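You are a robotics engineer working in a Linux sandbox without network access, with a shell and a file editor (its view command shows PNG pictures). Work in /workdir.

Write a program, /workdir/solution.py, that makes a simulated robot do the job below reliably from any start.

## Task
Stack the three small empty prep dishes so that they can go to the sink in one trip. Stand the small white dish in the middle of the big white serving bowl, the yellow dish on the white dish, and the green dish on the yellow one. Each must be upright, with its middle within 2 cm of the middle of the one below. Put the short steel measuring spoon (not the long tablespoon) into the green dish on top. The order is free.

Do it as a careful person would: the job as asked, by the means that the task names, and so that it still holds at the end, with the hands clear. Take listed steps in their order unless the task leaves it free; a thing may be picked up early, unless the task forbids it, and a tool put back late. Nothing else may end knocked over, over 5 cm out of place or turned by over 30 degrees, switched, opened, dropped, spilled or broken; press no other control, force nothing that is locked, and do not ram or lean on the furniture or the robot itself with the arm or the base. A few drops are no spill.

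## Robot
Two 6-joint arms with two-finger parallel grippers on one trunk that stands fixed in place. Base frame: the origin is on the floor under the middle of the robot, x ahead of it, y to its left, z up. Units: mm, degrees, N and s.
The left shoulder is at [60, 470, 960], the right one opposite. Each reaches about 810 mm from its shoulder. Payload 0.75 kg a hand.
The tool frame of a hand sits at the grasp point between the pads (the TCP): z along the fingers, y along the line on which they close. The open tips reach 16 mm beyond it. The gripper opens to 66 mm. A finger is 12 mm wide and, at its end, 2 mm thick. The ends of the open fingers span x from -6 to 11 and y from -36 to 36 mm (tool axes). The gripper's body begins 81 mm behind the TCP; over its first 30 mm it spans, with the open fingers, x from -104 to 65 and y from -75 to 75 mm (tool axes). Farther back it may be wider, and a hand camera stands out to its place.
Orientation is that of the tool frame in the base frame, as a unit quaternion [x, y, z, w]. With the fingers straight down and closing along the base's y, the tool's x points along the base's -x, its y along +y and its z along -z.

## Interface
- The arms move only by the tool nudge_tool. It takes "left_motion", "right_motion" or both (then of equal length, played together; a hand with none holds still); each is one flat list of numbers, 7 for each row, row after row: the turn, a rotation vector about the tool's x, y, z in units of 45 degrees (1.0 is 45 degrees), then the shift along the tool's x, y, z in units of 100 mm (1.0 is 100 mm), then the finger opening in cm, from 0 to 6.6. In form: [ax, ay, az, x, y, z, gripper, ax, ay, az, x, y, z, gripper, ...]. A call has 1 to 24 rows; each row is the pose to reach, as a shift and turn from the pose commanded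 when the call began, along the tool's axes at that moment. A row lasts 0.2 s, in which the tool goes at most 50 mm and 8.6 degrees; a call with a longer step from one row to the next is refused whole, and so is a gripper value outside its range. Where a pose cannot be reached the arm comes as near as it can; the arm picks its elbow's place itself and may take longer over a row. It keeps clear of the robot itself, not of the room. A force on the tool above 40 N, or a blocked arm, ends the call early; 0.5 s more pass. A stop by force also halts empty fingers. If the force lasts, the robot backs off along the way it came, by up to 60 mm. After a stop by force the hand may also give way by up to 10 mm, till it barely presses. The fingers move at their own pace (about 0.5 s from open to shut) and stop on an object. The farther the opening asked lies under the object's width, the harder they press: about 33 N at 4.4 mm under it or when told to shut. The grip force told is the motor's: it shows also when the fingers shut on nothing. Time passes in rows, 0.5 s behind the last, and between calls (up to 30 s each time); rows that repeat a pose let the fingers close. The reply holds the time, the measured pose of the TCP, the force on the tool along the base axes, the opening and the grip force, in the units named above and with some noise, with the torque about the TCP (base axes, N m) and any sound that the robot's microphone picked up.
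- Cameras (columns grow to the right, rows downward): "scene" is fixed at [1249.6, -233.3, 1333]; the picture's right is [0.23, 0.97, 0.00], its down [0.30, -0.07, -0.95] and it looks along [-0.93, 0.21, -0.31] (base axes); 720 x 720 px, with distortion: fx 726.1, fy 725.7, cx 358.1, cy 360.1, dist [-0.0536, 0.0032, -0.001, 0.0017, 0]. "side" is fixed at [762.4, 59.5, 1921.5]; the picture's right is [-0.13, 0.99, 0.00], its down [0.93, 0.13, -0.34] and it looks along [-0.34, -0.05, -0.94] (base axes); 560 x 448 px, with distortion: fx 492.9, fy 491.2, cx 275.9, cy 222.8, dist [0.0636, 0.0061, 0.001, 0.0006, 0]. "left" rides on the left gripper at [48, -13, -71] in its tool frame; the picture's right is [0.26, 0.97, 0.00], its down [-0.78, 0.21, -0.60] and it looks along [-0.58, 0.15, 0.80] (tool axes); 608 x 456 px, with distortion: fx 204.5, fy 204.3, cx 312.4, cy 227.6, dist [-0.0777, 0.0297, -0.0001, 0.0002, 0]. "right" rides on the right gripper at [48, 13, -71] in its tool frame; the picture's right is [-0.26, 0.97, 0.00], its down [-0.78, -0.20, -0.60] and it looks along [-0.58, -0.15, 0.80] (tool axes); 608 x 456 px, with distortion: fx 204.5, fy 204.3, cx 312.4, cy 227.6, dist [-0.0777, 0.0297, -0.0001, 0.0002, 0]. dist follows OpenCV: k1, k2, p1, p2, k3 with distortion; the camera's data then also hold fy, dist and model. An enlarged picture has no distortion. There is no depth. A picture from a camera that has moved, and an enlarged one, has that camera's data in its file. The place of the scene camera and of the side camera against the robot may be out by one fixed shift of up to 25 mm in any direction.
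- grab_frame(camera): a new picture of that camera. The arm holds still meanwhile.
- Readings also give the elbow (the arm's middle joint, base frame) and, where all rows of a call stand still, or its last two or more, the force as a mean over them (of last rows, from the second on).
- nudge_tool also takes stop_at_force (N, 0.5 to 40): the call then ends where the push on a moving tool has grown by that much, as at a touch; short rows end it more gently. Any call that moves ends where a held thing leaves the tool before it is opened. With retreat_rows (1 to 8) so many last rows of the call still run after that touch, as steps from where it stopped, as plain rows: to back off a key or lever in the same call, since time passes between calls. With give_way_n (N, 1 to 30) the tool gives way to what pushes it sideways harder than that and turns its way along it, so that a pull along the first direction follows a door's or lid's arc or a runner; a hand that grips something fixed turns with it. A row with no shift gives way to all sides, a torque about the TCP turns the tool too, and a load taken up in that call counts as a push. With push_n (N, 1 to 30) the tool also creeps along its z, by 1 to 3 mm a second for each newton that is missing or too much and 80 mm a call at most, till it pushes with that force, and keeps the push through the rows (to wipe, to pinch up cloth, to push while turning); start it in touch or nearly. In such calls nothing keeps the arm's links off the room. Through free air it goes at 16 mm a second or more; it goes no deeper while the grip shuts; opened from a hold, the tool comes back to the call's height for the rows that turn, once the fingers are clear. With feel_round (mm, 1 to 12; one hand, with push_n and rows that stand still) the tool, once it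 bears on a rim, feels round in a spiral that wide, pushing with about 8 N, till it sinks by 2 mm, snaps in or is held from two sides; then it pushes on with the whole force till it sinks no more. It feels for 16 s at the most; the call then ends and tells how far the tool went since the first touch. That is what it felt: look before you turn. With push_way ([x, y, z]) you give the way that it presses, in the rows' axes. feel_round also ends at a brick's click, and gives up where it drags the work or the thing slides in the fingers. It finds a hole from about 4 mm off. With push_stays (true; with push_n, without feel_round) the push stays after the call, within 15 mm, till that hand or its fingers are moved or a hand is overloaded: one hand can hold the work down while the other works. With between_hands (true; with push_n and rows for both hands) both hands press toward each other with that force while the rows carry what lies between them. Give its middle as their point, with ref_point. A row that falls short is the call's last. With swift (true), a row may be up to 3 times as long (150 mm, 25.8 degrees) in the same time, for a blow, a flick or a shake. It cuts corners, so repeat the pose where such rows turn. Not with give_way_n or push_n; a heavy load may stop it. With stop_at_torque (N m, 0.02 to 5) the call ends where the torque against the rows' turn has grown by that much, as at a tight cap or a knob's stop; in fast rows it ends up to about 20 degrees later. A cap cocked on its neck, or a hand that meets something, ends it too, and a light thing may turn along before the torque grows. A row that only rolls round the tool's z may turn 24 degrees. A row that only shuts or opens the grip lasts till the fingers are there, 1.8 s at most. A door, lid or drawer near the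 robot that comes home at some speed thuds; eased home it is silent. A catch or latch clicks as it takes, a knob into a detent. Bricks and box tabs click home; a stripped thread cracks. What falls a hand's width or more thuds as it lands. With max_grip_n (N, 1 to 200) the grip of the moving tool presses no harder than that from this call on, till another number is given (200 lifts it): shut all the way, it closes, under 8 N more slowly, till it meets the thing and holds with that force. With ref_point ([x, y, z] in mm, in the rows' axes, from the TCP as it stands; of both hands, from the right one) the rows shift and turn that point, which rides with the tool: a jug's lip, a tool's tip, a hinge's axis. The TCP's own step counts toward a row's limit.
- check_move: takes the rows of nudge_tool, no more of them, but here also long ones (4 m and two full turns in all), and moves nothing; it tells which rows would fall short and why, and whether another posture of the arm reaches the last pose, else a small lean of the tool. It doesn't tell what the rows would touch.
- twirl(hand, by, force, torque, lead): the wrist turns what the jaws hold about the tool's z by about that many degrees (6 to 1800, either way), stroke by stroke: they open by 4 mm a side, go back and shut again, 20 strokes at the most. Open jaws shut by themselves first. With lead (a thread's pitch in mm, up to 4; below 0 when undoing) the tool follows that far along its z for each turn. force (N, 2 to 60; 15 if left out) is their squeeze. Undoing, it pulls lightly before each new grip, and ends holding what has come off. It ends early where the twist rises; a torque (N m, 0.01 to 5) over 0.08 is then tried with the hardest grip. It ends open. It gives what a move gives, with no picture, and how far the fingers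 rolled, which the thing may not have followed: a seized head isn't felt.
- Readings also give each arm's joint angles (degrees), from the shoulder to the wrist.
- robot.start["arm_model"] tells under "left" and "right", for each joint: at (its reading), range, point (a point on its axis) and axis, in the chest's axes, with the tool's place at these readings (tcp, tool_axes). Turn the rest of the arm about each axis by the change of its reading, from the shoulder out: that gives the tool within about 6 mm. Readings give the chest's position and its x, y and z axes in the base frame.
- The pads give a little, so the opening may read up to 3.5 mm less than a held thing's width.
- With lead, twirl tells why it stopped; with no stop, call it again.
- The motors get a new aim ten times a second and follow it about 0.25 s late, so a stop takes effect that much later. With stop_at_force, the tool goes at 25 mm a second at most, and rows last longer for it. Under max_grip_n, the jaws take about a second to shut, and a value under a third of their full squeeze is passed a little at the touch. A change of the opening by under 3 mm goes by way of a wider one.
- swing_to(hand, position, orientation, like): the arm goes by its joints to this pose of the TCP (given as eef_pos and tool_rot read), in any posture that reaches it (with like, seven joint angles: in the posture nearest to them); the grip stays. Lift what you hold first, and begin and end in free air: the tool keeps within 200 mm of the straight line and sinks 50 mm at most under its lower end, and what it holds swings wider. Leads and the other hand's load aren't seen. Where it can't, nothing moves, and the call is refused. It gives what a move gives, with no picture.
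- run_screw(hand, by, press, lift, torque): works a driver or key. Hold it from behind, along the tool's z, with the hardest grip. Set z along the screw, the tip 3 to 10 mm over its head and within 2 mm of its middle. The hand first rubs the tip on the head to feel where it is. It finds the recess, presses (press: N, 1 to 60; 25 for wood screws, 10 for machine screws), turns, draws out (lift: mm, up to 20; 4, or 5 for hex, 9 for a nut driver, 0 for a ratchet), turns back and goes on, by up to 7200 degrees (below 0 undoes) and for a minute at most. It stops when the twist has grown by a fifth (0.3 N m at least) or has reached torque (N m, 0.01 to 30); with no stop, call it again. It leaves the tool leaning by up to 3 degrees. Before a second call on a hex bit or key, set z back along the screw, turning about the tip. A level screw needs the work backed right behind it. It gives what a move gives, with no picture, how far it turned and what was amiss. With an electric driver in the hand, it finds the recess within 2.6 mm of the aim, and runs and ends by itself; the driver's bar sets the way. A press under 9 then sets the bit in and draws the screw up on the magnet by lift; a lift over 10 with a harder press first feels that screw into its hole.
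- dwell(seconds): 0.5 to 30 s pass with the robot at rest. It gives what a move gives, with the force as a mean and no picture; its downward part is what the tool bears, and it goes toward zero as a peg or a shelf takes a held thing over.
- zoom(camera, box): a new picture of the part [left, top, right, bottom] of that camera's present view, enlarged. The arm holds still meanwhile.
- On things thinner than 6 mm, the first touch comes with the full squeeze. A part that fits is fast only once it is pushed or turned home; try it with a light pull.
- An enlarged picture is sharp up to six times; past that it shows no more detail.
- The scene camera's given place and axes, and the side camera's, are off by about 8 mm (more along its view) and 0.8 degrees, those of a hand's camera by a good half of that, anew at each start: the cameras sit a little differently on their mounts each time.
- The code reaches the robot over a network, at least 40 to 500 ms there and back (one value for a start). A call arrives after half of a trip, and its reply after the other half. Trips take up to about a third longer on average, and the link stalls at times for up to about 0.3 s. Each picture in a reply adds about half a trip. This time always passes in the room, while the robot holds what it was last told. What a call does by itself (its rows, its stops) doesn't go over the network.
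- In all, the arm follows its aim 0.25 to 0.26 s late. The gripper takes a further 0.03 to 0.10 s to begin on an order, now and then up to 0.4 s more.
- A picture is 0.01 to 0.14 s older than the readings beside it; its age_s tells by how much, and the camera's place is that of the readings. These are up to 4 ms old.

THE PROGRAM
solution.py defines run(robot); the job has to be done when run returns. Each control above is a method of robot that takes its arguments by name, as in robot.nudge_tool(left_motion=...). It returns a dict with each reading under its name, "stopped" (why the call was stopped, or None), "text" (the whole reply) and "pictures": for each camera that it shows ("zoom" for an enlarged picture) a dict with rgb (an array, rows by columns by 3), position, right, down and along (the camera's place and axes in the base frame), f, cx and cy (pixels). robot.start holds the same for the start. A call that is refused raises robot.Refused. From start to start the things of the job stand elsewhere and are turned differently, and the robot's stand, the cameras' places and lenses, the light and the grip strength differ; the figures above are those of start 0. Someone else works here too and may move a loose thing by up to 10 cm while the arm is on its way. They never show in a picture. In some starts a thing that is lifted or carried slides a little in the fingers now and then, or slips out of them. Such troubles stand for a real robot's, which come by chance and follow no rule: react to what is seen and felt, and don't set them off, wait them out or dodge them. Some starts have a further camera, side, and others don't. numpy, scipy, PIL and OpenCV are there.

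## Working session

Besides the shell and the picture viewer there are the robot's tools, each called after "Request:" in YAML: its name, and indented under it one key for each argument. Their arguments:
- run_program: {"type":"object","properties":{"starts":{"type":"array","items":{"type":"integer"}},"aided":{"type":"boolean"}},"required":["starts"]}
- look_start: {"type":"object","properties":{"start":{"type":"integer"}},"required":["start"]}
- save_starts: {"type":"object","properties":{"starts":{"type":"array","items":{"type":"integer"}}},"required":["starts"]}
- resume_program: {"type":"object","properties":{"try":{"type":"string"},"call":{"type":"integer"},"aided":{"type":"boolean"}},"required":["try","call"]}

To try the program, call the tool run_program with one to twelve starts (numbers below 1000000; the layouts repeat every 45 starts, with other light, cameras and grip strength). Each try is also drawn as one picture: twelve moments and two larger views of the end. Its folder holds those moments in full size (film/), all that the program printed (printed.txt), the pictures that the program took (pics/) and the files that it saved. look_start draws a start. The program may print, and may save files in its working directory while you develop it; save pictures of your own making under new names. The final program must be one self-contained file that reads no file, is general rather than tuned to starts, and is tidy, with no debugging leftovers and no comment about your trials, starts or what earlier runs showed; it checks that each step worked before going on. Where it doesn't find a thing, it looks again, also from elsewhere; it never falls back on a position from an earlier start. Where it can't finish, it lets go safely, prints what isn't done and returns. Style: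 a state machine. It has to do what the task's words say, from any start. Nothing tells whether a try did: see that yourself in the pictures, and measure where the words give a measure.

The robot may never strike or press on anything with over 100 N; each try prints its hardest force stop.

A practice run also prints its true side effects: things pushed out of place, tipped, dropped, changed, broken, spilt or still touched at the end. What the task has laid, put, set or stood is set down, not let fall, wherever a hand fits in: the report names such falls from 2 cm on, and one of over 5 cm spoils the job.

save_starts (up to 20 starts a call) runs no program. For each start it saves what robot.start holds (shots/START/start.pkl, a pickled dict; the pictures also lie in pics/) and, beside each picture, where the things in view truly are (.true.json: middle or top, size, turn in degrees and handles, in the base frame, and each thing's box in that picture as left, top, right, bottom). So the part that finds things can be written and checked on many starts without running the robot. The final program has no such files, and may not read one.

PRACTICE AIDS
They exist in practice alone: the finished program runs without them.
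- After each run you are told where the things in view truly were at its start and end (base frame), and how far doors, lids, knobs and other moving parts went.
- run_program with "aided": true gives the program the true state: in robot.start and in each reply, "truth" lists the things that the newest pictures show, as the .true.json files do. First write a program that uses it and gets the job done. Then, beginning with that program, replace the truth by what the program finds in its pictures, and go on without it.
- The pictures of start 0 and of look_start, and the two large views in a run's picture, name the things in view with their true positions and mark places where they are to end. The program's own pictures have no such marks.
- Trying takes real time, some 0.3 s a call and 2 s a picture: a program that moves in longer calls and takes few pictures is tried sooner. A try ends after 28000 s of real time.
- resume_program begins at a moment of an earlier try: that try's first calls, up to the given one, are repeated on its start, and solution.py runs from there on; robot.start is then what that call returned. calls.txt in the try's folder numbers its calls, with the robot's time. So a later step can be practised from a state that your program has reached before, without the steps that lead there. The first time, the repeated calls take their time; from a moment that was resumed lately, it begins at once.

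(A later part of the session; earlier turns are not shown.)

```bash
cd /workdir && cat src/c_plan.py src/d_vision.py
```

```text
# ---------------------------------------------------------------------------------------- planning

APPROACH_OPENING = 30.0
UNFIT = 100.0  # a plan that costs this much breaks a limit
AROUND = turn(UP, np.arange(0, 360, 5))
SPOON_PINCH = along_handle(np.array(-27.0))
BOWL_PULL, STAGGER = 41.0, 7.0
BOWL_GRIPS = shift([119, 0, -18]) @ turn(LEFT, 195) @ turn(UP, [-90, 90]) @ shift(-FINGERTIP)


def box_points(low, high):
    grid = np.stack(np.meshgrid(*[np.linspace(a, b, int((b - a) / 16) + 2) for a, b in zip(low, high)]), -1).reshape(-1, 3)
    return grid[(np.isclose(grid, low) | np.isclose(grid, high)).sum(1) >= 2]


def body_points(hand):
    """The edges of the gripper's rail, camera, camera arm, motor and wrist in the tool frame."""
    y = -13 * SIDE[hand]
    boxes = [((-20, -75, -96), (20, 75, -79)), ((45, y - 10, -88), (65, y + 10, -67)), ((20, y - 10, -98), (55, y + 10, -88)),
             ((-110, -25, -135), (-60, 25, -95)), ((-32, -35, -220), (32, 35, -92))]
    return np.vstack([box_points(*box) for box in boxes])


def finger_corners(opening, behind):
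    """For each finger, the four corners of its section at these distances behind the tip."""
    flanks = np.maximum(-1.5 - 0.35 * behind, -29), 8.4 + 0.2 * behind
    faces = 0.35 + 0.1 * behind, np.minimum(2.4 + 0.44 * behind, 23)
    return np.array([[[x, side * (opening / 2 + y), FINGERTIP[2] - behind] for x in flanks for y in faces]
                     for side in (-1, 1)]).transpose(0, 3, 1, 2)


def section_distance(section):
    """Distance to the wall of a round thing, as a table over radius and height."""
    wall = np.vstack([np.linspace(a, b, 40) for a, b in zip(section, section[1:])])
    return cKDTree(wall).query(np.moveaxis(np.mgrid[0:190, -160:60], 0, -1))[0] - 3


BODY = {hand: body_points(hand) for hand in HANDS}
FINGERS = finger_corners(APPROACH_OPENING, np.array([0, 8, 16, 26, 38, 50, 65])).reshape(-1, 3)
WALL_DISTANCE = {"bowl": section_distance(BOWL_SECTION), "dish": section_distance(DISH_SECTION)}
DISH_POINTS = apply(AROUND[::6], np.array([[DISH_RADIUS, 0, 0], [DISH_WALL, 0, -DISH_HEIGHT]])).reshape(-1, 3)
BOWL_POINTS = apply(AROUND[::2], np.insert(BOWL_SECTION, 1, 0, 1)).reshape(-1, 3)
SPOON_POINTS = np.vstack([SPOON_HEAD + SPOON_HEAD_AXES * np.vstack([AROUND[::6, :3, 0], -UP]), along_handle(np.arange(-62.0, 27, 8))])


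def shape_points(name):
    return {"spoon": SPOON_POINTS, "bowl": BOWL_POINTS}.get(name, DISH_POINTS)


def shape_parts(name):
    """The shape in convex pieces."""
    return np.split(SPOON_POINTS, [13]) if name == "spoon" else [shape_points(name)]


def clearance(points, things):
    """The least distance of each set of points from the walls of these bowls and dishes."""
    least = np.full(points.shape[:-2], 60.0)
    for name, pose in things.items():
        if name != "spoon":
            local = points - place(pose)
            radius = np.clip(np.hypot(local[..., 0], local[..., 1]) + 0.5, 0, 189).astype(int)
            height = np.clip(local[..., 2] + 160.5, 0, 219).astype(int)
            least = np.minimum(least, WALL_DISTANCE["bowl" if name == "bowl" else "dish"][radius, height].min(-1))
    return least


def clear_of_bowl(name, pose, bowl):
    """The level shift that brings a thing beside the bowl out from under its flare."""
    away = (place(pose) - place(bowl)) * FLAT
    overlap = BOWL_RADIUS + 10 - norm((apply(pose, shape_points(name)) - place(bowl)) * FLAT).min()
    return unit(away) * max(overlap, 0) * (norm(away) > 105 and pose[2, 3] < RESTING_LEVEL[name] + 20)


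def squeeze(room, tight, ample):
    """A cost that grows as the room shrinks from ample to tight, and leaps if there is less."""
    return (np.maximum(ample - room, 0) / (ample - tight)) ** 2 + UNFIT * (room < tight) * (1 + (tight - room) / 10)


def posture_cost(arm, poses):
    joints = arm.joints(poses)
    margin = np.degrees(np.minimum(joints - JOINT_RANGE[0], JOINT_RANGE[1] - joints)).min(-1)
    spare = STRETCH - norm(arm.wrist(poses))
    return (3 * squeeze(spare, 0, 50) + 4 * squeeze(spare, 0, 18) + squeeze(margin, 0, 12)
            + 0.1 * joints[..., 5] ** 2 + 0.3 * joints[..., 3] ** 2)


def grips(name):
    """Tool poses in the frame of a thing that hold it, each with a cost.

    A dish is pinched by its wall; fingers that lie deep and aslant on its curve tend to wedge it round.
    The spoon is pinched where its handle is wide and low, for there it does not roll over; the fingertips
    touch the counter and the camera looks at its head.
    """
    options = []
    if name == "spoon":
        for tilt in range(-30, 41, 10):
            for roll in (-16, -8, 0, 8, 16):
                tool = turn(AHEAD, roll) @ turn(LEFT, tilt) @ turn(AHEAD, 180)
                tip = (SPOON_PINCH + 4 * tool[:3, 2]) * FLAT + 5 * abs(tool[2, 0]) * UP
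                options.append((shift(tip) @ tool @ shift(-FINGERTIP), (tilt / 20) ** 2 + (roll / 8) ** 2))
    else:
        for side in (-1, 1):
            for tilt in range(10, 56, 3):
                for depth in (18, 15, 12):
                    tip = np.array([depth * np.tan(np.radians(tilt)) / 2, side * DISH_WALL, -depth])
                    wedge = (depth + 12 * np.sin(np.radians(tilt))) / np.cos(np.radians(tilt)) ** 2 / (2 * DISH_WALL)
                    cost = ((tilt - 10) / 30) ** 2 + (max(wedge - 0.46, 0) / 0.18) ** 2 + ((18 - depth) / 5) ** 2
                    options.append((shift(tip) @ turn(LEFT, 180 - tilt) @ shift(-FINGERTIP), cost))
    return sorted(options, key=lambda option: option[1])


def stagger(name, things):
    """The level direction in which a thing's weight should lie off the middle of its support.

    A dish's foot is hardly wider than the mouth below, so it never covers all of it, and a load toward the
    gap tips it in. Small steps that all go the same way keep the load away from every gap.
    """
    support = SUPPORT[name]
    if support == "bowl":
        return np.zeros(3)
    way = 2 * unit((SHOULDER["left"] - place(things[support])) * FLAT)
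    return unit(way + (place(things[support]) - place(things["white"])) * FLAT)


def seat(name, things):
    """The pose in which a dish is to stand in the stack."""
    return shift(place(things[SUPPORT[name]]) + SEAT[SUPPORT[name]] * UP + STAGGER * stagger(name, things))


def berths(name, things):
    """The poses, with their costs, in which a thing may be let go on its support."""
    if name != "spoon":
        options = [(gap * UP, gap / 2) for gap in (0, 4, 8)]
        if SUPPORT[name] == "bowl":
            options += [(8 * unit((SHOULDER[hand] - place(things["bowl"])) * FLAT) + 4 * UP, 7.0) for hand in HANDS]
        offsets, costs = zip(*options)
        return (seat(name, things) @ shift(offsets)[:, None] @ AROUND).reshape(-1, 4, 4), np.repeat(costs, len(AROUND))
    poses, costs = [], []
    crosswise = 2 * (AROUND[:, :3, 0] @ stagger(name, things) - 0.15) ** 2
    for pitch in (38, 48, 58):
        for roll in range(-180, 180, 20):
            lying = shift([13, 0, 20 - DISH_DEPTH]) @ turn(LEFT, pitch) @ turn(AHEAD, roll) @ shift(-SPOON_HEAD)
            poses.append(shift(place(things[SUPPORT[name]])) @ AROUND @ lying)
            costs.append(((pitch - 38) / 14) ** 2 + min(abs(roll) / 35, 2) ** 2 + crosswise)
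    return np.concatenate(poses), np.concatenate(costs)


def stances(name, pose):
    """The poses that a thing cannot be told from, with their costs."""
    if name == "spoon":
        return pose @ shift(SPOON_PINCH) @ turn(UP, [-8, 0, 8]) @ shift(-SPOON_PINCH), np.array([2.0, 0.0, 2.0])
    return pose @ AROUND, np.zeros(len(AROUND))


def landings(name, pose):
    """The poses in which a thing may be let go on the counter; if need be, a dish comes down on the edge of its foot."""
    poses, costs = stances(name, pose)
    leans, edge = np.arange(0.0, 1 if name == "spoon" else 19, 6), np.array([-DISH_WALL, 0, -DISH_HEIGHT])
    poses = poses @ (shift(edge) @ turn(LEFT, -leans) @ shift(-edge))[:, None]
    return poses.reshape(-1, 4, 4), (costs + leans[:, None]).ravel()


class Planner:
    """Chooses tool poses that the arm reaches well and whose way down from above is free."""

    def __init__(self, arms, things, clutter):
        self.arms, self.things, self.clutter = arms, things, clutter
        self.shunned = []  # places where the fingers have met something unseen

    def crowding(self, arm, name, tools, grip):
        ways = arm.raised(tools[:, None], np.array([0.0, 12, 25, 40, 60, 85, 120]))
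        others = {other: pose for other, pose in self.things.items() if other != name}
        body, fingers = apply(ways, BODY[arm.hand]), apply(ways, FINGERS)
        load = ways @ np.linalg.inv(grip)
        load = apply(load[:, 1:], shape_points(name)) + clear_of_bowl(name, load[0, 0], self.things["bowl"])
        room = np.minimum(clearance(body, others), body[..., 2].min(-1) - COUNTER - 5).min(1)
        cost = 4 * squeeze(room, 3, 22) + 2 * squeeze(clearance(fingers, others).min(1), 2, 14)
        cost += squeeze(clearance(load, others).min(1), 0, 6) + 4 * self.clutter.under(body[:, 0])
        if name in DISHES:
            cost += 6 * ramp(self.clutter.under(fingers[:, 0]), 0.3, 0.8)
        return cost + 12 * sum(norm(place(tools) - spot) < 35 for spot in self.shunned)

    def cheapest(self, arm, name, grip, poses, costs, limit=UNFIT):
        """The best tool pose that holds the thing by this grip in one of these poses, and its cost."""
        tools = poses @ grip
        near = (norm(arm.wrist(tools)) < STRETCH + (0 if limit <= UNFIT else np.inf)) & (tools[:, 2, 2] < 0)
        if not near.any():
            return None, np.inf
        tools = tools[near]
        costs = costs[near] + posture_cost(arm, tools)
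        order, best = np.argsort(costs), (None, np.inf)
        for batch in np.split(order, range(12, len(order), 12)):
            if not costs[batch[0]] < min(best[1], limit):
                break
            total = costs[batch] + self.crowding(arm, name, tools[batch], grip)
            if total.min() < min(best[1], limit):
                best = tools[batch[total.argmin()]], total.min()
        return best

    def transfer(self, name, start, goals):
        """The cheapest way to take a thing from start to one of the goals: cost, hand, grip, pick pose."""
        best = (UNFIT, None, None, None)
        for arm in self.arms.values():
            for grip, cost in grips(name):
                pick, more = self.cheapest(arm, name, grip, *stances(name, start), best[0] - cost)
                if cost + more < best[0]:
                    cost += more + self.cheapest(arm, name, grip, *goals, best[0] - cost - more)[1]
                    if cost < best[0]:
                        best = (cost, arm.hand, grip, pick)
        return best

    def forecast(self, names):
        """What it costs to stack these things in turn, as far as their places are known."""
        things, total = dict(self.things), 0.0
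        planner = Planner(self.arms, things, self.clutter)
        for name in names:
            if name in things:
                total += min(planner.transfer(name, things[name], berths(name, things))[0], 25.0)
            if name != "spoon":
                things[name] = seat(name, things)
        return total


# ------------------------------------------------------------------------------------------ vision

# How strongly a step in red, green and blue, and any step in brightness, speaks for an edge of a thing.
EDGE = {"white": (-0.5, -0.5, 1.0, 0.7), "bowl": (-0.5, -0.5, 1.0, 0.4), "yellow": (0.4, 0.4, -0.8, 0.0),
        "green": (-1.3, 0.8, -0.1, 0.0), "bright": (0.4, 0.4, 0.2, 0.0), "dark": (-0.4, -0.4, -0.2, 0.0)}
RIM_ROUNDING, FOOT_RADIUS, SHOULDER_RADIUS, GLAZE_RADIUS = 2.5, 42.5, 43.3, 42.0


def ramp(value, low, high):
    return np.clip((value - low) / (high - low), 0, 1)


class View:
    """A picture with its camera, and a record of what stands in the way."""

    def __init__(self, picture, correction=np.eye(4), arm=None):
        self.arm = arm  # that bears the camera
        self.rgb = cv2.GaussianBlur(np.asarray(picture["rgb"], np.float32), (0, 0), 0.7)
        camera = shift(np.array(picture["position"], float))
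        camera[:3, :3] = np.array([picture["right"], picture["down"], picture["along"]]).T
        self.camera = correction @ camera
        self.focal = np.array([picture["f"], picture.get("fy", picture["f"])])
        self.centre = np.array([picture["cx"], picture["cy"]])
        self.distortion = list(picture.get("dist", np.zeros(5)))[:4]
        self.depth = np.full(self.rgb.shape[:2], 1e5, np.float32)
        self.counter = np.array([1.3, 1.07, 0.63])

    @property
    def eye(self):
        return place(self.camera)

    def project(self, points):
        local = (points - self.eye) @ self.camera[:3, :3]
        x, y = np.moveaxis(np.clip(local[..., :2] / np.maximum(local[..., 2:], 1e-3), -2.5, 2.5), -1, 0)
        k1, k2, p1, p2 = self.distortion
        r = x * x + y * y
        gain = 1 + k1 * np.minimum(r, 4) + k2 * np.minimum(r, 4) ** 2
        return np.stack([x * gain + 2 * p1 * x * y + p2 * (r + 2 * x * x),
                         y * gain + 2 * p2 * x * y + p1 * (r + 2 * y * y)], -1) * self.focal + self.centre

    @staticmethod
    def sample(image, pixels):
        pixels = pixels.astype(np.float32).reshape(len(pixels), -1, 2)
        return cv2.remap(image, pixels[..., 0], pixels[..., 1], cv2.INTER_LINEAR, borderMode=cv2.BORDER_REPLICATE)

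    def sees(self, points):
        pixels, size = self.project(points), np.array(self.depth.shape[::-1])
        column, row = np.moveaxis(np.clip(pixels, 0, size - 1).astype(int), -1, 0)
        return ((pixels > 3) & (pixels < size - 4)).all(-1) & (norm(points - self.eye) < self.depth[row, column])

    def frame(self, points):
        """The part of the picture that holds these points: left, top, right, bottom."""
        pixels, size = self.project(points), np.array(self.depth.shape[::-1])
        low = np.clip(pixels.min(0), 0, size - 30)
        return [int(value) for value in (*low, *np.clip(pixels.max(0), low + 30, size))]

    def cover(self, points, wholly=False):
        """Note that the convex body with these corners hides what lies behind it, or all within its outline."""
        mask = np.zeros(self.depth.shape, np.uint8)
        cv2.fillConvexPoly(mask, cv2.convexHull(self.project(points).astype(np.int32)), 1)
        mask = cv2.dilate(mask, np.ones((7, 7), np.uint8)) > 0
        self.depth[mask] = np.minimum(self.depth[mask], 0 if wholly else norm(points - self.eye).mean())

    def cover_fingers(self, tool, opening):
        for finger in finger_corners(opening, np.arange(0, 80, 8)):
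            for near, far in zip(finger, finger[1:]):
                self.cover(apply(tool, np.vstack([near, far])))


def edge_set(points, tangents, outward, look, keep=slice(None)):
    return np.hstack([points, tangents, outward, np.tile(EDGE[look], (len(points), 1))])[keep]


def outline(name, eye):
    """The edges of a dish or the bowl as seen from eye, in its own frame."""
    distance, height = norm(eye * FLAT), eye[2]
    radial = (turn(UP, bearing(eye) + 2.5) @ AROUND)[:, :3, 0]
    tangent = np.cross(UP, radial)

    def contour(radius, z, toward):
        middle = radial * radius + z * UP
        side = unit(np.cross(tangent, middle - eye))
        side *= np.sign((side * toward).sum(1))[:, None]
        return middle + RIM_ROUNDING * side, tangent, side

    near = radial @ eye > (BOWL_RADIUS if name == "bowl" else DISH_RADIUS)
    outward = radial - UP * np.where(near, 1, -1)[:, None] * np.sign(height)
    if name == "bowl":
        return edge_set(*contour(BOWL_RADIUS - RIM_ROUNDING, -RIM_ROUNDING, outward), name)
    edges = [edge_set(*contour(FOOT_RADIUS - RIM_ROUNDING, RIM_ROUNDING - DISH_HEIGHT, radial - UP), name,
                      near != (height < -DISH_HEIGHT))]
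    if name == "white":
        edges.append(edge_set(*contour(DISH_WALL, -RIM_ROUNDING, radial + UP), name, near != (height > 0)))
        edges.append(edge_set(*contour(DISH_WALL, -RIM_ROUNDING, UP - radial), "bright", near & (height > 5)))
    else:
        inward = UP * np.where(near, 1, -1)[:, None] - radial
        edges.append(edge_set(radial * GLAZE_RADIUS, tangent, inward, name, near | (height > 0.35 * distance)))
    if distance > DISH_RADIUS + 15:
        z = np.r_[-4, -7, np.linspace(-14, 4 - DISH_HEIGHT, 9)]
        radius = np.interp(z, [-DISH_HEIGHT, -10, -8], [FOOT_RADIUS, SHOULDER_RADIUS, DISH_RADIUS])
        for side in (-1, 1):
            normal = turn(UP, bearing(eye) + side * np.degrees(np.arccos(radius / distance)))[:, :3, 0]
            points = normal * radius[:, None] + z[:, None] * UP
            at_rim = points + (eye - points) * (-z / np.maximum(height - z, 1))[:, None]
            edges.append(edge_set(points, np.tile(UP, (len(z), 1)), normal, name,
                                  (norm(at_rim * FLAT) > DISH_RADIUS - 0.5) | (height < 0)))
    return np.vstack(edges)


def fingertip_outline(view, tool, opening):
    """The edges of both fingertips in the tool frame."""
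    edges = []
    for finger in finger_corners(opening, np.array([0, 24])):
        corners = finger.reshape(-1, 3)
        hull = cv2.convexHull(view.project(apply(tool, corners)).astype(np.float32), returnPoints=False)[:, 0]
        for a, b in zip(corners[hull], corners[np.roll(hull, 1)]):
            if max(a[2], b[2]) > FINGERTIP[2] - 1:
                points = a + (b - a) * np.linspace(0.12, 0.88, int(norm(b - a) / 1.5))[:, None]
                edges.append(edge_set(points, 0 * points + b - a, points - corners.mean(0), "dark"))
    return np.vstack(edges)


def edge_offsets(view, pose, edges, reach):
    """Search across each edge: its normal in the picture, the pixels to the best step, and how clear that is."""
    points, tangents, outward = (edges[:, i:i + 3] for i in (0, 3, 6))
    pixels = view.project(apply(pose, points))
    along = unit(view.project(apply(pose, points + 0.2 * unit(tangents))) - pixels)
    across = along[:, ::-1] * [1, -1]
    across *= np.sign(((view.project(apply(pose, points + 0.2 * unit(outward))) - pixels) * across).sum(1))[:, None]
    steps = np.arange(-reach - 1.5, reach + 1.6, 0.5)
    line = pixels[:, None] + across[:, None] * steps[:, None]
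    profile = sum(view.sample(view.rgb, line + along[:, None] * side) for side in (-1.5, 0, 1.5)) / 3
    change = (profile[:, :-4] - profile[:, 4:]) / (profile.mean((1, 2), keepdims=True) + 10)
    response = (change / view.counter * edges[:, None, 9:12]).sum(2) + edges[:, 12:] * np.abs(change.mean(2))
    left, middle, right, steps = response[:, :-2], response[:, 1:-1], response[:, 2:], steps[3:-3]
    peaks = np.maximum(middle, 0) * (middle >= left) * (middle >= right)
    best = np.arange(len(edges)), (peaks * np.exp(-(steps / reach) ** 2)).argmax(1)
    fine = (right - left)[best] / np.maximum((2 * middle - left - right)[best], 1e-6) / 4
    return across, steps[best[1]] + np.clip(fine, -0.5, 0.5), peaks[best] ** 2 / (peaks[best] ** 2 + 0.06 ** 2)


@dataclass
class Sighting:
    pose: np.ndarray
    quality: float  # the share of the visible outline that lies on an edge in the picture
    score: float
    doubt: np.ndarray = None  # the covariance of the pose, as a twist


def fit_edges(view, edges_for, guess, doubt, start, reaches=(8, 6, 4, 3, 2, 2)):
    """Move an outline from start onto the picture's edges. doubt: mm and degrees by which guess may be off."""
    stiffness = 1 / np.r_[doubt[:3], np.radians([doubt[3], doubt[3], 0.01])] ** 2
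    pose = start
    for reach in reaches:
        edges = edges_for(pose)
        if len(edges) < 14:
            return None
        across, offset, clarity = edge_offsets(view, pose, edges, reach)
        points = apply(pose, edges[:, :3])
        moves = [*np.eye(3), *[np.cross(axis, points - place(pose)) / 50 for axis in np.eye(3)]]
        slopes = np.stack([((view.project(points + 0.1 * move) - view.project(points)) * across).sum(1) for move in moves], 1)
        slopes *= [10, 10, 10, 500, 500, 500]
        back, spread, step = twist(pose, guess), max(reach / 3, 0.6), np.zeros(6)
        for width in (3, 1.5, 1, 1):
            weight = clarity / (1 + ((offset - slopes @ step) / (width * spread)) ** 2) ** 2 / (2 * spread) ** 2
            covariance = np.linalg.inv(slopes.T * weight @ slopes + np.diag(stiffness))
            step = covariance @ (slopes.T * weight @ offset + stiffness * back)
        pose = moved(pose, step)
    support = (clarity * np.exp(-((offset - slopes @ step) / 1.2) ** 2)).sum()
    return Sighting(pose, support / len(edges), support / (len(edges) + 12) - 0.01 * stiffness @ (back - step) ** 2, covariance)


def best_fit(view, edges_for, guess, doubt, step):
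    """The best fit from starts all round the guess, so many mm from it, and then all round that fit."""
    offsets = step * np.vstack([np.zeros(3), np.eye(3), -np.eye(3), 1.2 * (np.mgrid[:2, :2, :2].reshape(3, -1).T * 2 - 1)])
    best = Sighting(guess, 0.0, 0.0)
    for _ in range(2):
        fits = [fit_edges(view, edges_for, guess, doubt, shift(offset) @ best.pose) for offset in offsets]
        best = max([best, *filter(None, fits)], key=lambda fit: fit.score)
    return best


def track(view, name, guess, millimetres=10.0, degrees=4.0, bowl=None):
    """Measure a dish or the bowl near its guessed pose; a dish in the bowl also by the bowl, which is so far from it."""
    def edges_for(pose):
        eye = place(relative(pose, view.camera))
        edges = outline(name, eye)
        if bowl is not None:
            edges = np.vstack([edges, outline("bowl", eye - bowl) + np.r_[bowl, np.zeros(10)]])
        return edges[view.sees(apply(pose, edges[:, :3]))]

    return best_fit(view, edges_for, guess, [millimetres] * 3 + [degrees], min(0.6 * millimetres, 7))


def track_held(view, name, guess, tool):
    """Measure a dish in the fingers, between which it may have swung round."""
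    hinge, fits = tool @ shift(FINGERTIP - 8 * UP), []
    for angle in (0, -9, -18, 9):
        fits.append(track(view, name, hinge @ turn(LEFT, angle) @ np.linalg.inv(hinge) @ guess, 6, 6))
        if fits[-1].quality > 0.65:
            break
    return max(fits, key=lambda fit: fit.score)


def fingertips(view, tool, opening):
    """Where the picture shows the tool to be."""
    edges = fingertip_outline(view, tool, opening)
    return best_fit(view, lambda pose: edges, tool, [6, 6, 6, 0.01], 4)
```

```bash
cd /workdir && cat src/e_search.py; cat dev/hook.py; cat dev/env.py; cat dev/o.sh dev/sub.py dev/slips.py
```

```text
# ------------------------------------------------------------------------------------------ search

WORK_AREA = (180, 830), (-640, 640)
CLEAR_SIGHT = 680.0  # how far a hand's camera shows small things well


def counter_grid(step, area=WORK_AREA):
    """Points on the counter, as rows along x and columns along y."""
    (x0, x1), (y0, y1) = area
    return np.stack(np.broadcast_arrays(*np.ogrid[x0:x1:step, y0:y1:step], COUNTER), -1)


def counter_colour(view):
    """The counter's colour in this camera, free of its brightness."""
    points = counter_grid(12, ((330, 720), (-420, 420))).reshape(-1, 3)
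    colours = view.sample(view.rgb, view.project(points[view.sees(points)]))[:, 0] + 3
    return np.median(colours / colours.mean(1, keepdims=True), 0)


def colour_maps(view):
    """How surely each pixel is white, yellow, green or bare counter, judged against the counter's colour."""
    red, green, blue = np.moveaxis(np.log((view.rgb + 3) / view.counter), -1, 0)
    light = view.rgb.mean(2) / np.percentile(view.rgb.mean(2), 85)
    white = ramp(blue - red, 0.04, 0.16) * ramp(blue - red, 0.8, 0.6) * ramp(green - red, 0.32, 0.2)
    maps = {"white": white * ramp(light, 0.15, 0.3), "bowl": white * ramp(light, 0.45, 0.65),
            "yellow": ramp(red - blue, 0.5, 0.9), "green": ramp(green - red, 0.18, 0.35),
            "bare": ramp(np.abs(blue - red), 0.45, 0.35) * ramp(np.abs(green - red), 0.18, 0.13) * ramp(light, 0.25, 0.4)}
    return {colour: share.astype(np.float32) for colour, share in maps.items()}


def ring(radius, z, degrees):
    return turn(UP, np.array(degrees, float))[:, :3, 0] * radius + z * UP


def colour_match(view, name, middles):
    """How well the colours fit an upright dish or bowl with the middle of its rim at each of these points."""
    maps = colour_maps(view)
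    facing = shift(middles) @ turn(UP, bearing(view.eye - middles))

    def share(colour, *rings):
        points = apply(facing, np.vstack(rings))
        seen = view.sees(points)
        values = view.sample(maps[colour], view.project(points))
        return np.where(seen.mean(1) > 0.35, (values * seen).sum(1) / np.maximum(seen.sum(1), 1), 0.5)

    far, near = range(90, 271, 30), range(-60, 61, 20)
    if name == "bowl":
        inside = share("bowl", ring(108, 0, range(0, 360, 15)), ring(75, 0, range(0, 360, 30)))
        return inside * (1 - share("white", ring(142, 0, far), ring(142, -BOWL_HEIGHT, near)))
    wall = share(name, *[ring(43, z, range(-50, 51, 25)) for z in (-8, -22, -36)])
    beyond = share(name, ring(57, 0, far), ring(57, -DISH_HEIGHT, near))
    if name == "white":
        wall *= 1 - np.minimum(2 * sum(share(other, ring(44, -3, range(-100, 101, 20))) for other in DISHES[1:]), 1)
    return share("white", ring(30, 0, range(0, 360, 40))) * wall * (1 - beyond)


def search(view, name, level, slack=10.0, area=WORK_AREA):
    """Find a dish or the bowl anywhere in the picture, its rim near this level; None if it is not there."""
    middles = counter_grid(12 if name == "bowl" else 7, area).reshape(-1, 3) * FLAT + level * UP
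    middles = middles[view.sees(middles[:, None] + ring(BOWL_RADIUS * (name == "bowl"), 0, range(0, 360, 30))).mean(1) > 0.4]
    if not len(middles):
        return None
    match, found = colour_match(view, name, middles), []
    for _ in range(3):
        if match.max() < 0.35:
            break
        middle = middles[match.argmax()]
        match[norm(middles - middle) < 40] = 0
        seen = track(view, name, shift(middle), slack, 4)
        seen.score *= colour_match(view, name, place(seen.pose)[None])[0]
        if seen.score > 0.25 and abs(seen.pose[2, 3] - level) < 3 * slack and lean(seen.pose) < 12:
            found.append(seen)
    return max(found, key=lambda seen: seen.score, default=None)


STATIONS = np.r_[SPOON_SECTIONS[:3, 0], -54:27:4, SPOON_SECTIONS[8:, 0]]
ON_HEAD = np.r_[STATIONS, STATIONS[::-1]] > 27
HEAD_POINTS = SPOON_HEAD + np.vstack([ring(radius, 0, range(0, 360, 180 // radius)) for radius in (2, 5, 9)])
BESIDE_HANDLE = np.vstack([along_handle(np.arange(-60.0, 20, 10)) + side * LEFT for side in (-13, 13)])
HALO_POINTS = np.vstack([SPOON_HEAD + ring(25, 0, range(-135, 136, 30)), BESIDE_HANDLE])


def blur(image, sigma):
    return cv2.GaussianBlur(image, (0, 0), sigma)


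def sharpness(view):
    """How much the brightness changes from pixel to pixel."""
    grey = np.log(view.rgb + 8).mean(2)
    return blur(np.abs(grey - blur(grey, 1.5)), 1.5)


def scatter(states, spread, count):
    """These states and so many more round each of them."""
    noise = np.random.default_rng(0).normal(size=(count,) + np.atleast_2d(states).shape)
    return np.vstack([states, *(states + spread * noise)])


def summit(score, states, steps):
    """The best state that can be climbed to from the better of these states, and its score."""
    for scale in np.geomspace(1, 0.2, 5):
        best = states[np.argsort(-score(states))[:int(np.sqrt(len(states)) / 3)]]
        states = scatter(best, scale * np.array(steps), 30)
    scores = score(states)
    return states[scores.argmax()], scores.max()


def spoon_outline(poses, eye):
    """The outline of the spoon in each of these poses, as seen from eye."""
    height, *axes = (np.interp(STATIONS, SPOON_SECTIONS[:, 0], column) for column in SPOON_SECTIONS.T[1:])
    middles, axes = np.c_[STATIONS, 0 * height, height], np.c_[0 * height, *axes]
    across = unit(np.cross(place(relative(poses, shift(eye))) - 10 * UP, AHEAD))[:, None]
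    left, right = (middles + axes * unit(axes * np.minimum(side * across, [0, 1, -1e-6])) for side in (1, -1))
    return apply(poses, np.concatenate([left, right[:, ::-1]], 1))


def lying_spoon(states, eye):
    """Poses of the spoon on the counter, from its head's x and y, per cent more distance from eye, bearing and roll."""
    x, y, farther, heading, roll = np.moveaxis(states, -1, 0)
    sin, cos = np.sin(np.radians(roll)), np.cos(np.radians(roll))
    head = np.stack([x, y, COUNTER + np.hypot(SPOON_HEAD_AXES[1] * sin, SPOON_HEAD[2] * cos)], -1)
    return (shift(head + (head - eye) * farther[..., None] / 100) @ turn(UP, heading)
            @ turn(LEFT, -4 * np.minimum(1 - cos, 1)) @ turn(AHEAD, roll) @ shift(-SPOON_HEAD))


class SpoonFinder:
    """Steel mirrors what is round it, so only the run of its edges and its glints tell the spoon."""

    def __init__(self, view):
        self.view, self.bare, colours = view, colour_maps(view)["bare"], np.log(view.rgb + 8)
        self.blue = colours[..., 2].copy()
        channels = np.dstack([colours.mean(2), 1.5 * (self.blue - colours[..., 0])])
        slope = (cv2.Sobel(channels, -1, 1, 0) + 1j * cv2.Sobel(channels, -1, 0, 1)) / 8
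        # The way of an edge as a complex number of twice its angle, alike for a rise and a fall.
        grain = -(slope ** 2).sum(2) / ((np.abs(slope) ** 2).sum(2) + 0.03 ** 2) * (view.depth > CLEAR_SIGHT)
        self.fine = np.dstack([grain.real, grain.imag]).astype(np.float32)
        self.coarse = blur(self.fine, 1.5)

    def at(self, image, points):
        return self.view.sample(image, self.view.project(points))

    def trace(self, grain, curves):
        """The way of the picture's edges along each curve, and that of the curve itself, mirrored."""
        pixels = self.view.project(curves)
        inside = ((pixels > 2) & (pixels < np.array(grain.shape[1::-1]) - 3)).all(-1)
        return self.view.sample(grain, pixels) @ [1, 1j] * inside, (unit(np.gradient(pixels, axis=1)) @ [1, -1j]) ** 2

    @staticmethod
    def closure(edges, ways):
        """How well the edges follow a loop; streaks that all run one way count for nothing."""
        return (edges * (ways - ways.mean(1, keepdims=True))).real.mean(1)

    def match(self, poses, grain):
        """How well head and handle both lie on edges, with no more of them beside the handle."""
        edges, ways = self.trace(grain, spoon_outline(poses, self.view.eye))
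        beside = (self.at(grain, apply(poses, BESIDE_HANDLE)) @ [1, 1j]).mean(1) * ways[:, ~ON_HEAD].mean(1)
        handle = (edges * ways).real[:, ~ON_HEAD].mean(1) - 0.7 * np.maximum(beside.real, 0)
        head = self.closure(edges[:, ON_HEAD], ways[:, ON_HEAD])
        return (head + handle) / 2 - np.abs(head - handle) / 4

    def likeness(self, pose):
        """How much a head in this pose glints, and how bare the counter is round the spoon."""
        head, halo = apply(pose, HEAD_POINTS), apply(pose, HALO_POINTS)
        shine = self.at(self.blue, head).max() - np.median(self.at(self.blue, halo))
        return (0.5 + 0.5 * ramp(shine, 0.1, 0.45)) * ramp(self.at(self.bare, halo).mean(), 0.3, 0.7)

    def heads(self, area):
        """Places where the head may be, with the spoon's roll: small rings for a flat one, glints for one on its side."""
        grid = counter_grid(3, area) + SPOON_HEAD[2] * UP
        seen = self.view.sees(grid) & (norm(grid - self.view.eye) < CLEAR_SIGHT)
        bare = ramp(blur(np.where(seen, self.at(self.bare, grid), 0.7), 7), 0.3, 0.7) * seen
        rings, sharp = np.zeros(seen.shape), self.at(sharpness(self.view), grid) * seen
        for row in np.flatnonzero(seen.any(1)):
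            rings[row] = self.closure(*self.trace(self.coarse, grid[row, :, None] + ring(16, 2, range(0, 360, 18))))
        for signs, count, rolls in ((rings * bare, 10, [0]), ((blur(sharp, 1.5) - blur(sharp, 6)) * bare ** 2, 5, [-90, 90])):
            peaks = (signs == cv2.dilate(signs, np.ones((7, 7)))) & (signs > 0)
            yield from product(grid[peaks][np.argsort(-signs[peaks])][:count], rolls)

    def lying(self, grain):
        """A score for the states of a spoon on the counter."""
        def score(states):
            return self.match(lying_spoon(states, self.view.eye), grain) - np.abs(states[:, 4]) / 3000 - (states[:, 2] / 40) ** 2
        return score

    def refine(self, state):
        """The best fit near this state; a spoon that has rolled over is given as if it lay flat."""
        rolled = bool(state[4])
        state, quality = summit(self.lying(self.fine), scatter(state, [9, 9, 3, 5, 15 * rolled], 7000), [1.5, 1.5, 1.5, 1.5, 6 * rolled])
        pose = lying_spoon(state, self.view.eye)
        flat = shift(apply(pose, SPOON_PINCH[None])[0] * FLAT + COUNTER * UP) @ turn(UP, state[3]) @ shift(-SPOON_PINCH * FLAT)
        return Sighting(flat, quality, quality * self.likeness(pose))

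    def search(self, area):
        """What looks like the spoon on this part of the counter, the best first."""
        starts = []
        for (x, y, _), roll in self.heads(area):
            states = np.array([[x, y, 0, heading, roll] for heading in range(0, 360, 4)])
            state, score = summit(self.lying(self.coarse), scatter(states, [3, 3, 0, 2, 0], 3), [2, 2, 0, 2, 0])
            starts.append((score * self.likeness(lying_spoon(state, self.view.eye)), state))
        best = sorted(starts, key=lambda start: -start[0])[:5]
        return sorted((self.refine(state) for _, state in best), key=lambda seen: -seen.score)

    def track(self, guess):
        """Measure the spoon near its guessed pose."""
        x, y, _ = apply(guess, SPOON_HEAD[None])[0]
        return max((self.refine(np.array([x, y, 0, bearing(guess[:3, 0]), roll])) for roll in (0, -90, 90)), key=lambda seen: seen.score)

    def on_edge(self, flat):
        """The pose of a spoon that stands on edge in the fingers, from the one it would have if it were flat."""
        def poses(states):
            slide, heading, pitch, roll = states.T
            return (flat @ shift(SPOON_PINCH + slide[:, None] * AHEAD) @ turn(UP, heading) @ turn(LEFT, pitch)
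                    @ turn(AHEAD, roll) @ shift(-SPOON_PINCH))

        states = scatter(np.array([[0, -12, 0, -90], [0, 12, 0, 90]]), [5, 8, 6, 10], 3000)
        return poses(summit(lambda states: self.match(poses(states), self.fine), states, [1, 1, 1, 2])[0][None])[0]


def glint(view, dish):
    """How much sharp contrast there is in a dish's mouth: little on bare glaze, much on steel."""
    mouth = apply(dish, np.vstack([ring(radius, 0, range(0, 360, 6)) for radius in range(2, 30, 2)]))
    return np.percentile(view.sample(sharpness(view), view.project(mouth)), 95)


class Clutter:
    """A map of where the counter is bare (0), taken up (1) or not seen yet (NaN)."""
    STEP = 5

    def __init__(self):
        self.grid = counter_grid(self.STEP)
        self.taken = np.full(self.grid.shape[:2], np.nan, np.float32)
        self.seen_from = np.full(self.grid.shape[:2], CLEAR_SIGHT)

    def add(self, view):
        """Take over what this view shows, unless it has been seen from much nearer."""
        grey = np.log(view.rgb.mean(2) + 8)
        wiry = ramp(np.abs(grey - blur(grey, 2)), 0.04, 0.08)
        taken = cv2.dilate(np.maximum(1 - colour_maps(view)["bare"], wiry), np.ones((3, 3)))
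        distance = norm(self.grid - view.eye)
        seen = view.sees(self.grid) & (distance < np.minimum(1.2 * self.seen_from, CLEAR_SIGHT))
        self.taken[seen], self.seen_from[seen] = view.sample(taken, view.project(self.grid))[seen], distance[seen]

    def crowded(self, radius, unseen):
        """For each cell, the worst within so many mm."""
        disc = cv2.getStructuringElement(cv2.MORPH_ELLIPSE, (2 * int(radius / self.STEP) + 1,) * 2)
        return cv2.dilate(cv2.blur(np.nan_to_num(self.taken, nan=unseen), (3, 3)), disc)

    def under(self, points):
        """How likely each set of points is to meet something that lies on the counter."""
        cells = np.clip((points - self.grid[0, 0])[..., :2] / self.STEP + 0.5, 0, np.array(self.taken.shape) - 1).astype(int)
        return (self.crowded(10, 0.3)[cells[..., 0], cells[..., 1]] * ramp(points[..., 2] - COUNTER, 80, 55)).max(-1)

    def free_spots(self, radius):
        return self.grid[self.crowded(radius, 1.0) < 0.5]




# ======== dev hook
import pickle, time, traceback
NAMES={'serving bowl':'bowl','dish of diced onion':'white','dish of chopped cilantro':'yellow','dish of lime juice':'green','steel measuring spoon':'spoon'}
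np.set_printoptions(suppress=True,precision=1,linewidth=220)
class Spy:
    def __init__(s,robot):
        s.r=robot; s.start=robot.start; s.Refused=robot.Refused; s.log=[]; s.T={}; s.n=0; s.job=None; s.state=''; s.out=open('out.txt','w'); s.upd(robot.start); s.t=0
    def upd(s,r):
        for t in r.get('truth',[]):
            if t['name'] in NAMES and 'centre' in t: s.T[NAMES[t['name']]]=t
    def tp(s,k):
        t=s.T[k]; return shift(np.array(t['centre'],float)+UP*{'bowl':50,'spoon':-9}.get(k,23))@turn(UP,t['yaw'] if k=='spoon' else 0)
    def say(s,*a): print(s.n,*a,file=s.out,flush=True)
    def __getattr__(s,name):
        def f(**kw):
            r=getattr(s.r,name)(**kw); s.n+=1; s.upd(r); j=s.job; s.t=r.get('time_s',s.t)
            s.log.append(dict(n=s.n,call=name,kw=kw,state=s.state,name=j.name,hand=j.arm.hand,holding=j.holding,grip=j.grip,things=dict(j.things),mounts={k:v.pose for k,v in j.mounts.items()},tints=dict(j.tints),mis={h:a.misreading.copy() for h,a in j.arms.items()},berth=j.berth,T=dict(s.T),r={k:v for k,v in r.items() if k not in('pictures','truth')}))
            if r.get('stopped') or 'thud' in r['text']: s.say('  TEXT',(r.get('stopped') or '')[:90],r.get(j.arm.hand+'_eef_pos'),r.get(j.arm.hand+'_contact_force'),[l for l in r['text'].split('\n') if 'ound' in l or 'thud' in l])
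            return r
        return f
def run(robot):
    spy=Spy(robot); job=spy.job=Job(spy); moves=[]
    def wrap_state(st):
        f=getattr(job,st.name.lower())
        def g():
            spy.state=st.name; nx=f(); k=job.name; a=job.arm; x=''
            if k in spy.T: x='%s tilt %s'%(spy.T[k]['centre'],spy.T[k]['tilt'])
            if st is State.PLAN and job.grip is not None and nx is not State.FINISH: x+=' tilt %.0f tip %s stop %s'%(180-lean(job.grip),apply(job.grip,FINGERTIP[None])[0],None if job.stopover is None else place(job.stopover))
            spy.say('t%.0f'%spy.t,st.name,k,a.hand,'->',nx and nx.name,'open',a.opening,x); return nx
        setattr(job,st.name.lower(),g)
    for st in State: wrap_state(st)
    def wrap_see(nm):
        f=getattr(job,nm)
        def g(view,name,*a,**k):
            r=f(view,name,*a,**k)
            spy.say('   ',nm,name,'MISS' if not r else 'q%.2f s%.2f err %s tilt %s'%(r.quality,r.score,place(r.pose)-place(spy.tp(name)) if name in spy.T else place(r.pose),np.degrees(r.pose[:2,2]) if name!='spoon' else (round(bearing(r.pose[:3,0])),round(np.degrees(np.arctan2(*r.pose[2,1:3]))),spy.T.get('spoon',{}).get('yaw'),spy.T.get('spoon',{}).get('tilt'))),'' if not(r and view.arm) else view.arm.misreading[2:5]*[1,57.3,57.3]); return r
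        setattr(job,nm,g)
    wrap_see('find'); wrap_see('measure'); wrap_see('refind')
    ct=job.confirm_top
    def g3(view):
        r=ct(view)
        if 'green' in job.stack:
            spy.say('    glint %.3f'%glint(view,job.things['green']),r); job.look(box=view.frame(place(job.things['green'])+ring(90,0,range(0,360,30))))
        return r
    job.confirm_top=g3
    ms=job.measure_support
    def g2(view,mm):
        k=SUPPORT[job.name]; b=place(job.things[k]); r=ms(view,mm); n=job.name
        spy.say('    support',k,r,'change',place(job.things[k])-b,'rel',(place(job.things[k])-place(spy.tp(k)))-(place(job.things[n])-place(spy.tp(n))) if k in spy.T and n in spy.T else ''); return r
    job.measure_support=g2
    fs=job.feel_and_see
    def g(view):
        r=fs(view); k=job.name; spy.say('    held',r,'open',job.arm.opening,'tip',apply(job.grip,FINGERTIP[None])[0],'tilt %.0f'%(180-lean(job.grip)),'err',place(job.things[k])-place(spy.tp(k)) if k in spy.T else '',np.degrees(job.things[k][:2,2]),spy.T.get(k,{}).get('tilt')); return r
    job.feel_and_see=g
    for a in job.arms.values():
        def mk(a,f):
            def g(path,touching=False):
                p0=a.pose; f(path,touching); moves.append(dict(n=spy.n,h=a.hand,state=spy.state,touch=touching,p0=p0,want=pose_for(a.hand,path[-1])[0],pose=a.pose,cmd=a.command,model=a.model.copy(),path=np.array(path)))
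            return g
        a.follow=mk(a,a.follow)
    try: MAIN(job,spy)
    except Exception: print(traceback.format_exc()[-900:])
    pickle.dump((spy.log,moves),open('log.pkl','wb'))

def MAIN(job,spy): job.run()
import sys,time,pickle,json,glob,os;sys.path.insert(0,'/workdir/dev')
from lay import layout
from mont import mont,lab
for f in sorted(glob.glob('/workdir/src/[a-e]_*.py')): exec(compile(open(f).read(),f,'exec'))
np.set_printoptions(suppress=True,precision=1,linewidth=220)
def tpose(k,t):
    c=np.array(t['centre'],float); return shift(c+UP*{'bowl':50,'spoon':-9}.get(k,23))@turn(UP,t['yaw'] if k=='spoon' else 0)
def poses(s): return {k:tpose(k,t) for k,t in layout(s).items()}
def start(s): return pickle.load(open(f'/workdir/shots/{s}/start.pkl','rb'))
def rpose(r,h):
    p=shift(np.array(r[h+'_eef_pos'],float)); p[:3,:3]=Rotation.from_quat(r[h+'_tool_rot']).as_matrix(); return p
def canvas(v,z=1,g=.75): return cv2.resize((255*(np.clip(v.rgb[...,::-1],0,255)/255)**g).astype(np.uint8),None,fx=z,fy=z,interpolation=cv2.INTER_CUBIC)
def dots(im,v,pose,edges,z=1):
    if len(edges)==0: return im
    a,o,c=edge_offsets(v,pose,edges,2)
    for u,oo,cc in zip(v.project(apply(pose,edges[:,:3])),o,c): cv2.circle(im,tuple(np.round((u+.5)*z-.5).astype(int)),1+(z>2),(255,0,0) if abs(oo)<1 and cc>.4 else (0,0,255),-1)
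    return im
def show(im,v,name,pose,z=1):
    e=outline(name,place(relative(pose,v.camera))); return dots(im,v,pose,e[v.sees(apply(pose,e[:,:3]))],z)
def runlog(run):
    d=glob.glob(f'/workdir/runs/{run}*')[0]; L,M=pickle.load(open(d+'/log.pkl','rb'))
    fs=iter(sorted((f for f in glob.glob(d+'/pics/*.png') if '/000_' not in f),key=lambda f:int(os.path.basename(f).split('_')[0])))
    for e in L:
        e['dir']=d
        if e['call'] in('grab_frame','zoom'): e['file']=next(fs)
    return L,M
def picture(e):
    f=e['file']; p=json.load(open(f[:-3]+'json')); p['rgb']=cv2.imread(f)[...,::-1]; return p
def logview(e):
    p=picture(e); h=e['kw']['camera']; L=e
    if h not in HANDS: return View(p)
    cam=View(p).camera; return p,h
def rect(v,c,half=90,step=.5,z=8):
    g=np.stack(np.broadcast_arrays(*np.ogrid[c[0]-half:c[0]+half:step,c[1]-half:c[1]+half:step],910.+z),-1); return v.sample(v.rgb,v.project(g))
def oldview(e,skew=(0,0,0),dz=0,L=None):
    """view of a log entry of the old runs, with a given misreading"""
    p=picture(e); h=e['kw']['camera']
    if h not in HANDS: v=View(p); v.counter=counter_colour(v); return v
    r=[x for x in L[:e['n']] if h+'_eef_pos' in x['r']][-1]['r']; T=rpose(r,h)
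    m=next((x['mounts'][h] for x in L[e['n']:] if h in x['mounts']),np.eye(4))
    A=moved(T,np.r_[0,0,dz,np.radians(skew)])
    v=View(p,A@m@np.linalg.inv(T)); v.cover_fingers(A,r[h+'_opening']); v.tool=A
    v.counter=next((x['tints'][h] for x in L[e['n']:] if h in x['tints']),v.counter); return v
def lview(L,n,after=False):
    """view of log entry n, with the calibration of that time (or after it)"""
    e=L[n-1]; p=picture(e); h=e['kw']['camera']
    if h not in HANDS: v=View(p); v.counter=counter_colour(v); return v
    r=[x for x in L[:n] if h+'_eef_pos' in x['r']][-1]['r']; T=rpose(r,h)
    m=next((x['mounts'][h] for x in L[n:] if h in x['mounts']),np.eye(4))
    A=moved(T,(L[min(n,len(L)-1)] if after else e)['mis'][h])
    v=View(p,A@m@np.linalg.inv(T)); v.cover_fingers(A,r[h+'_opening']); v.tool=A; v.opening=r[h+'_opening']
    v.counter=next((x['tints'][h] for x in L[n:] if h in x['tints']),v.counter); return v
def showspoon(im,v,P,z=1,col=(255,0,0)):
    pts=np.vstack([SPOON_HEAD+SPOON_HEAD_AXES*AROUND[::4,:3,0],along_handle(np.arange(-62.,27,6))])
    for u in v.project(apply(P,pts)): cv2.circle(im,tuple(np.round((u+.5)*z-.5).astype(int)),1,col,-1)
    return im
cut -c1-185 /workdir/runs/$1/out.txt | sed 's/stopped in row/row/; s/tilt \[ *-*0\. *-*0\.\]//; s/the force on the tool passed its limit at 40 N (the readings/FORCE/; s/measure/m/; s/  */ /g' | sed -n "${2:-1,400}p"
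def sub(f,*pairs):
    f='/workdir/'+f; s=open(f).read()
    for a,b in zip(pairs[::2],pairs[1::2]):
        assert a in s,(f,a); s=s.replace(a,b)
    open(f,'w').write(s)
def between(f,a,b,new):
    f='/workdir/'+f; s=open(f).read(); i=s.index(a); j=s.index(b,i+1) if b else len(s)
    open(f,'w').write(s[:i]+new+s[j:])
exec(open('/workdir/dev/env.py').read())
for d in sorted(glob.glob('/workdir/runs/0[01]*')):
    if os.path.basename(d)<(sys.argv[1] if len(sys.argv)>1 else '008') or not os.path.exists(d+'/log.pkl'): continue
    try: L,M=pickle.load(open(d+'/log.pkl','rb'))
    except Exception as e: continue
    for i,e in enumerate(L):
        if 'left the tool' in (e['r'].get('stopped') or ''):
            k=e['name']; h=e['hand']; p=np.array(e['r'][h+'_eef_pos']); nx=next((x for x in L[i+1:] if x['state'] in('LOCATE',)),L[-1]); T=nx['T']
            b=np.array(T['bowl']['centre']) if 'bowl' in T else 0*p
            print(os.path.basename(d),e['state'],k,'tcp',p,'bowl d %.0f'%norm((p-b)*FLAT),'lands',T.get(k,{}).get('centre'),'tilt',T.get(k,{}).get('tilt'),'d %.0f'%norm((np.array(T.get(k,{}).get('centre',b))-b)*FLAT))
```

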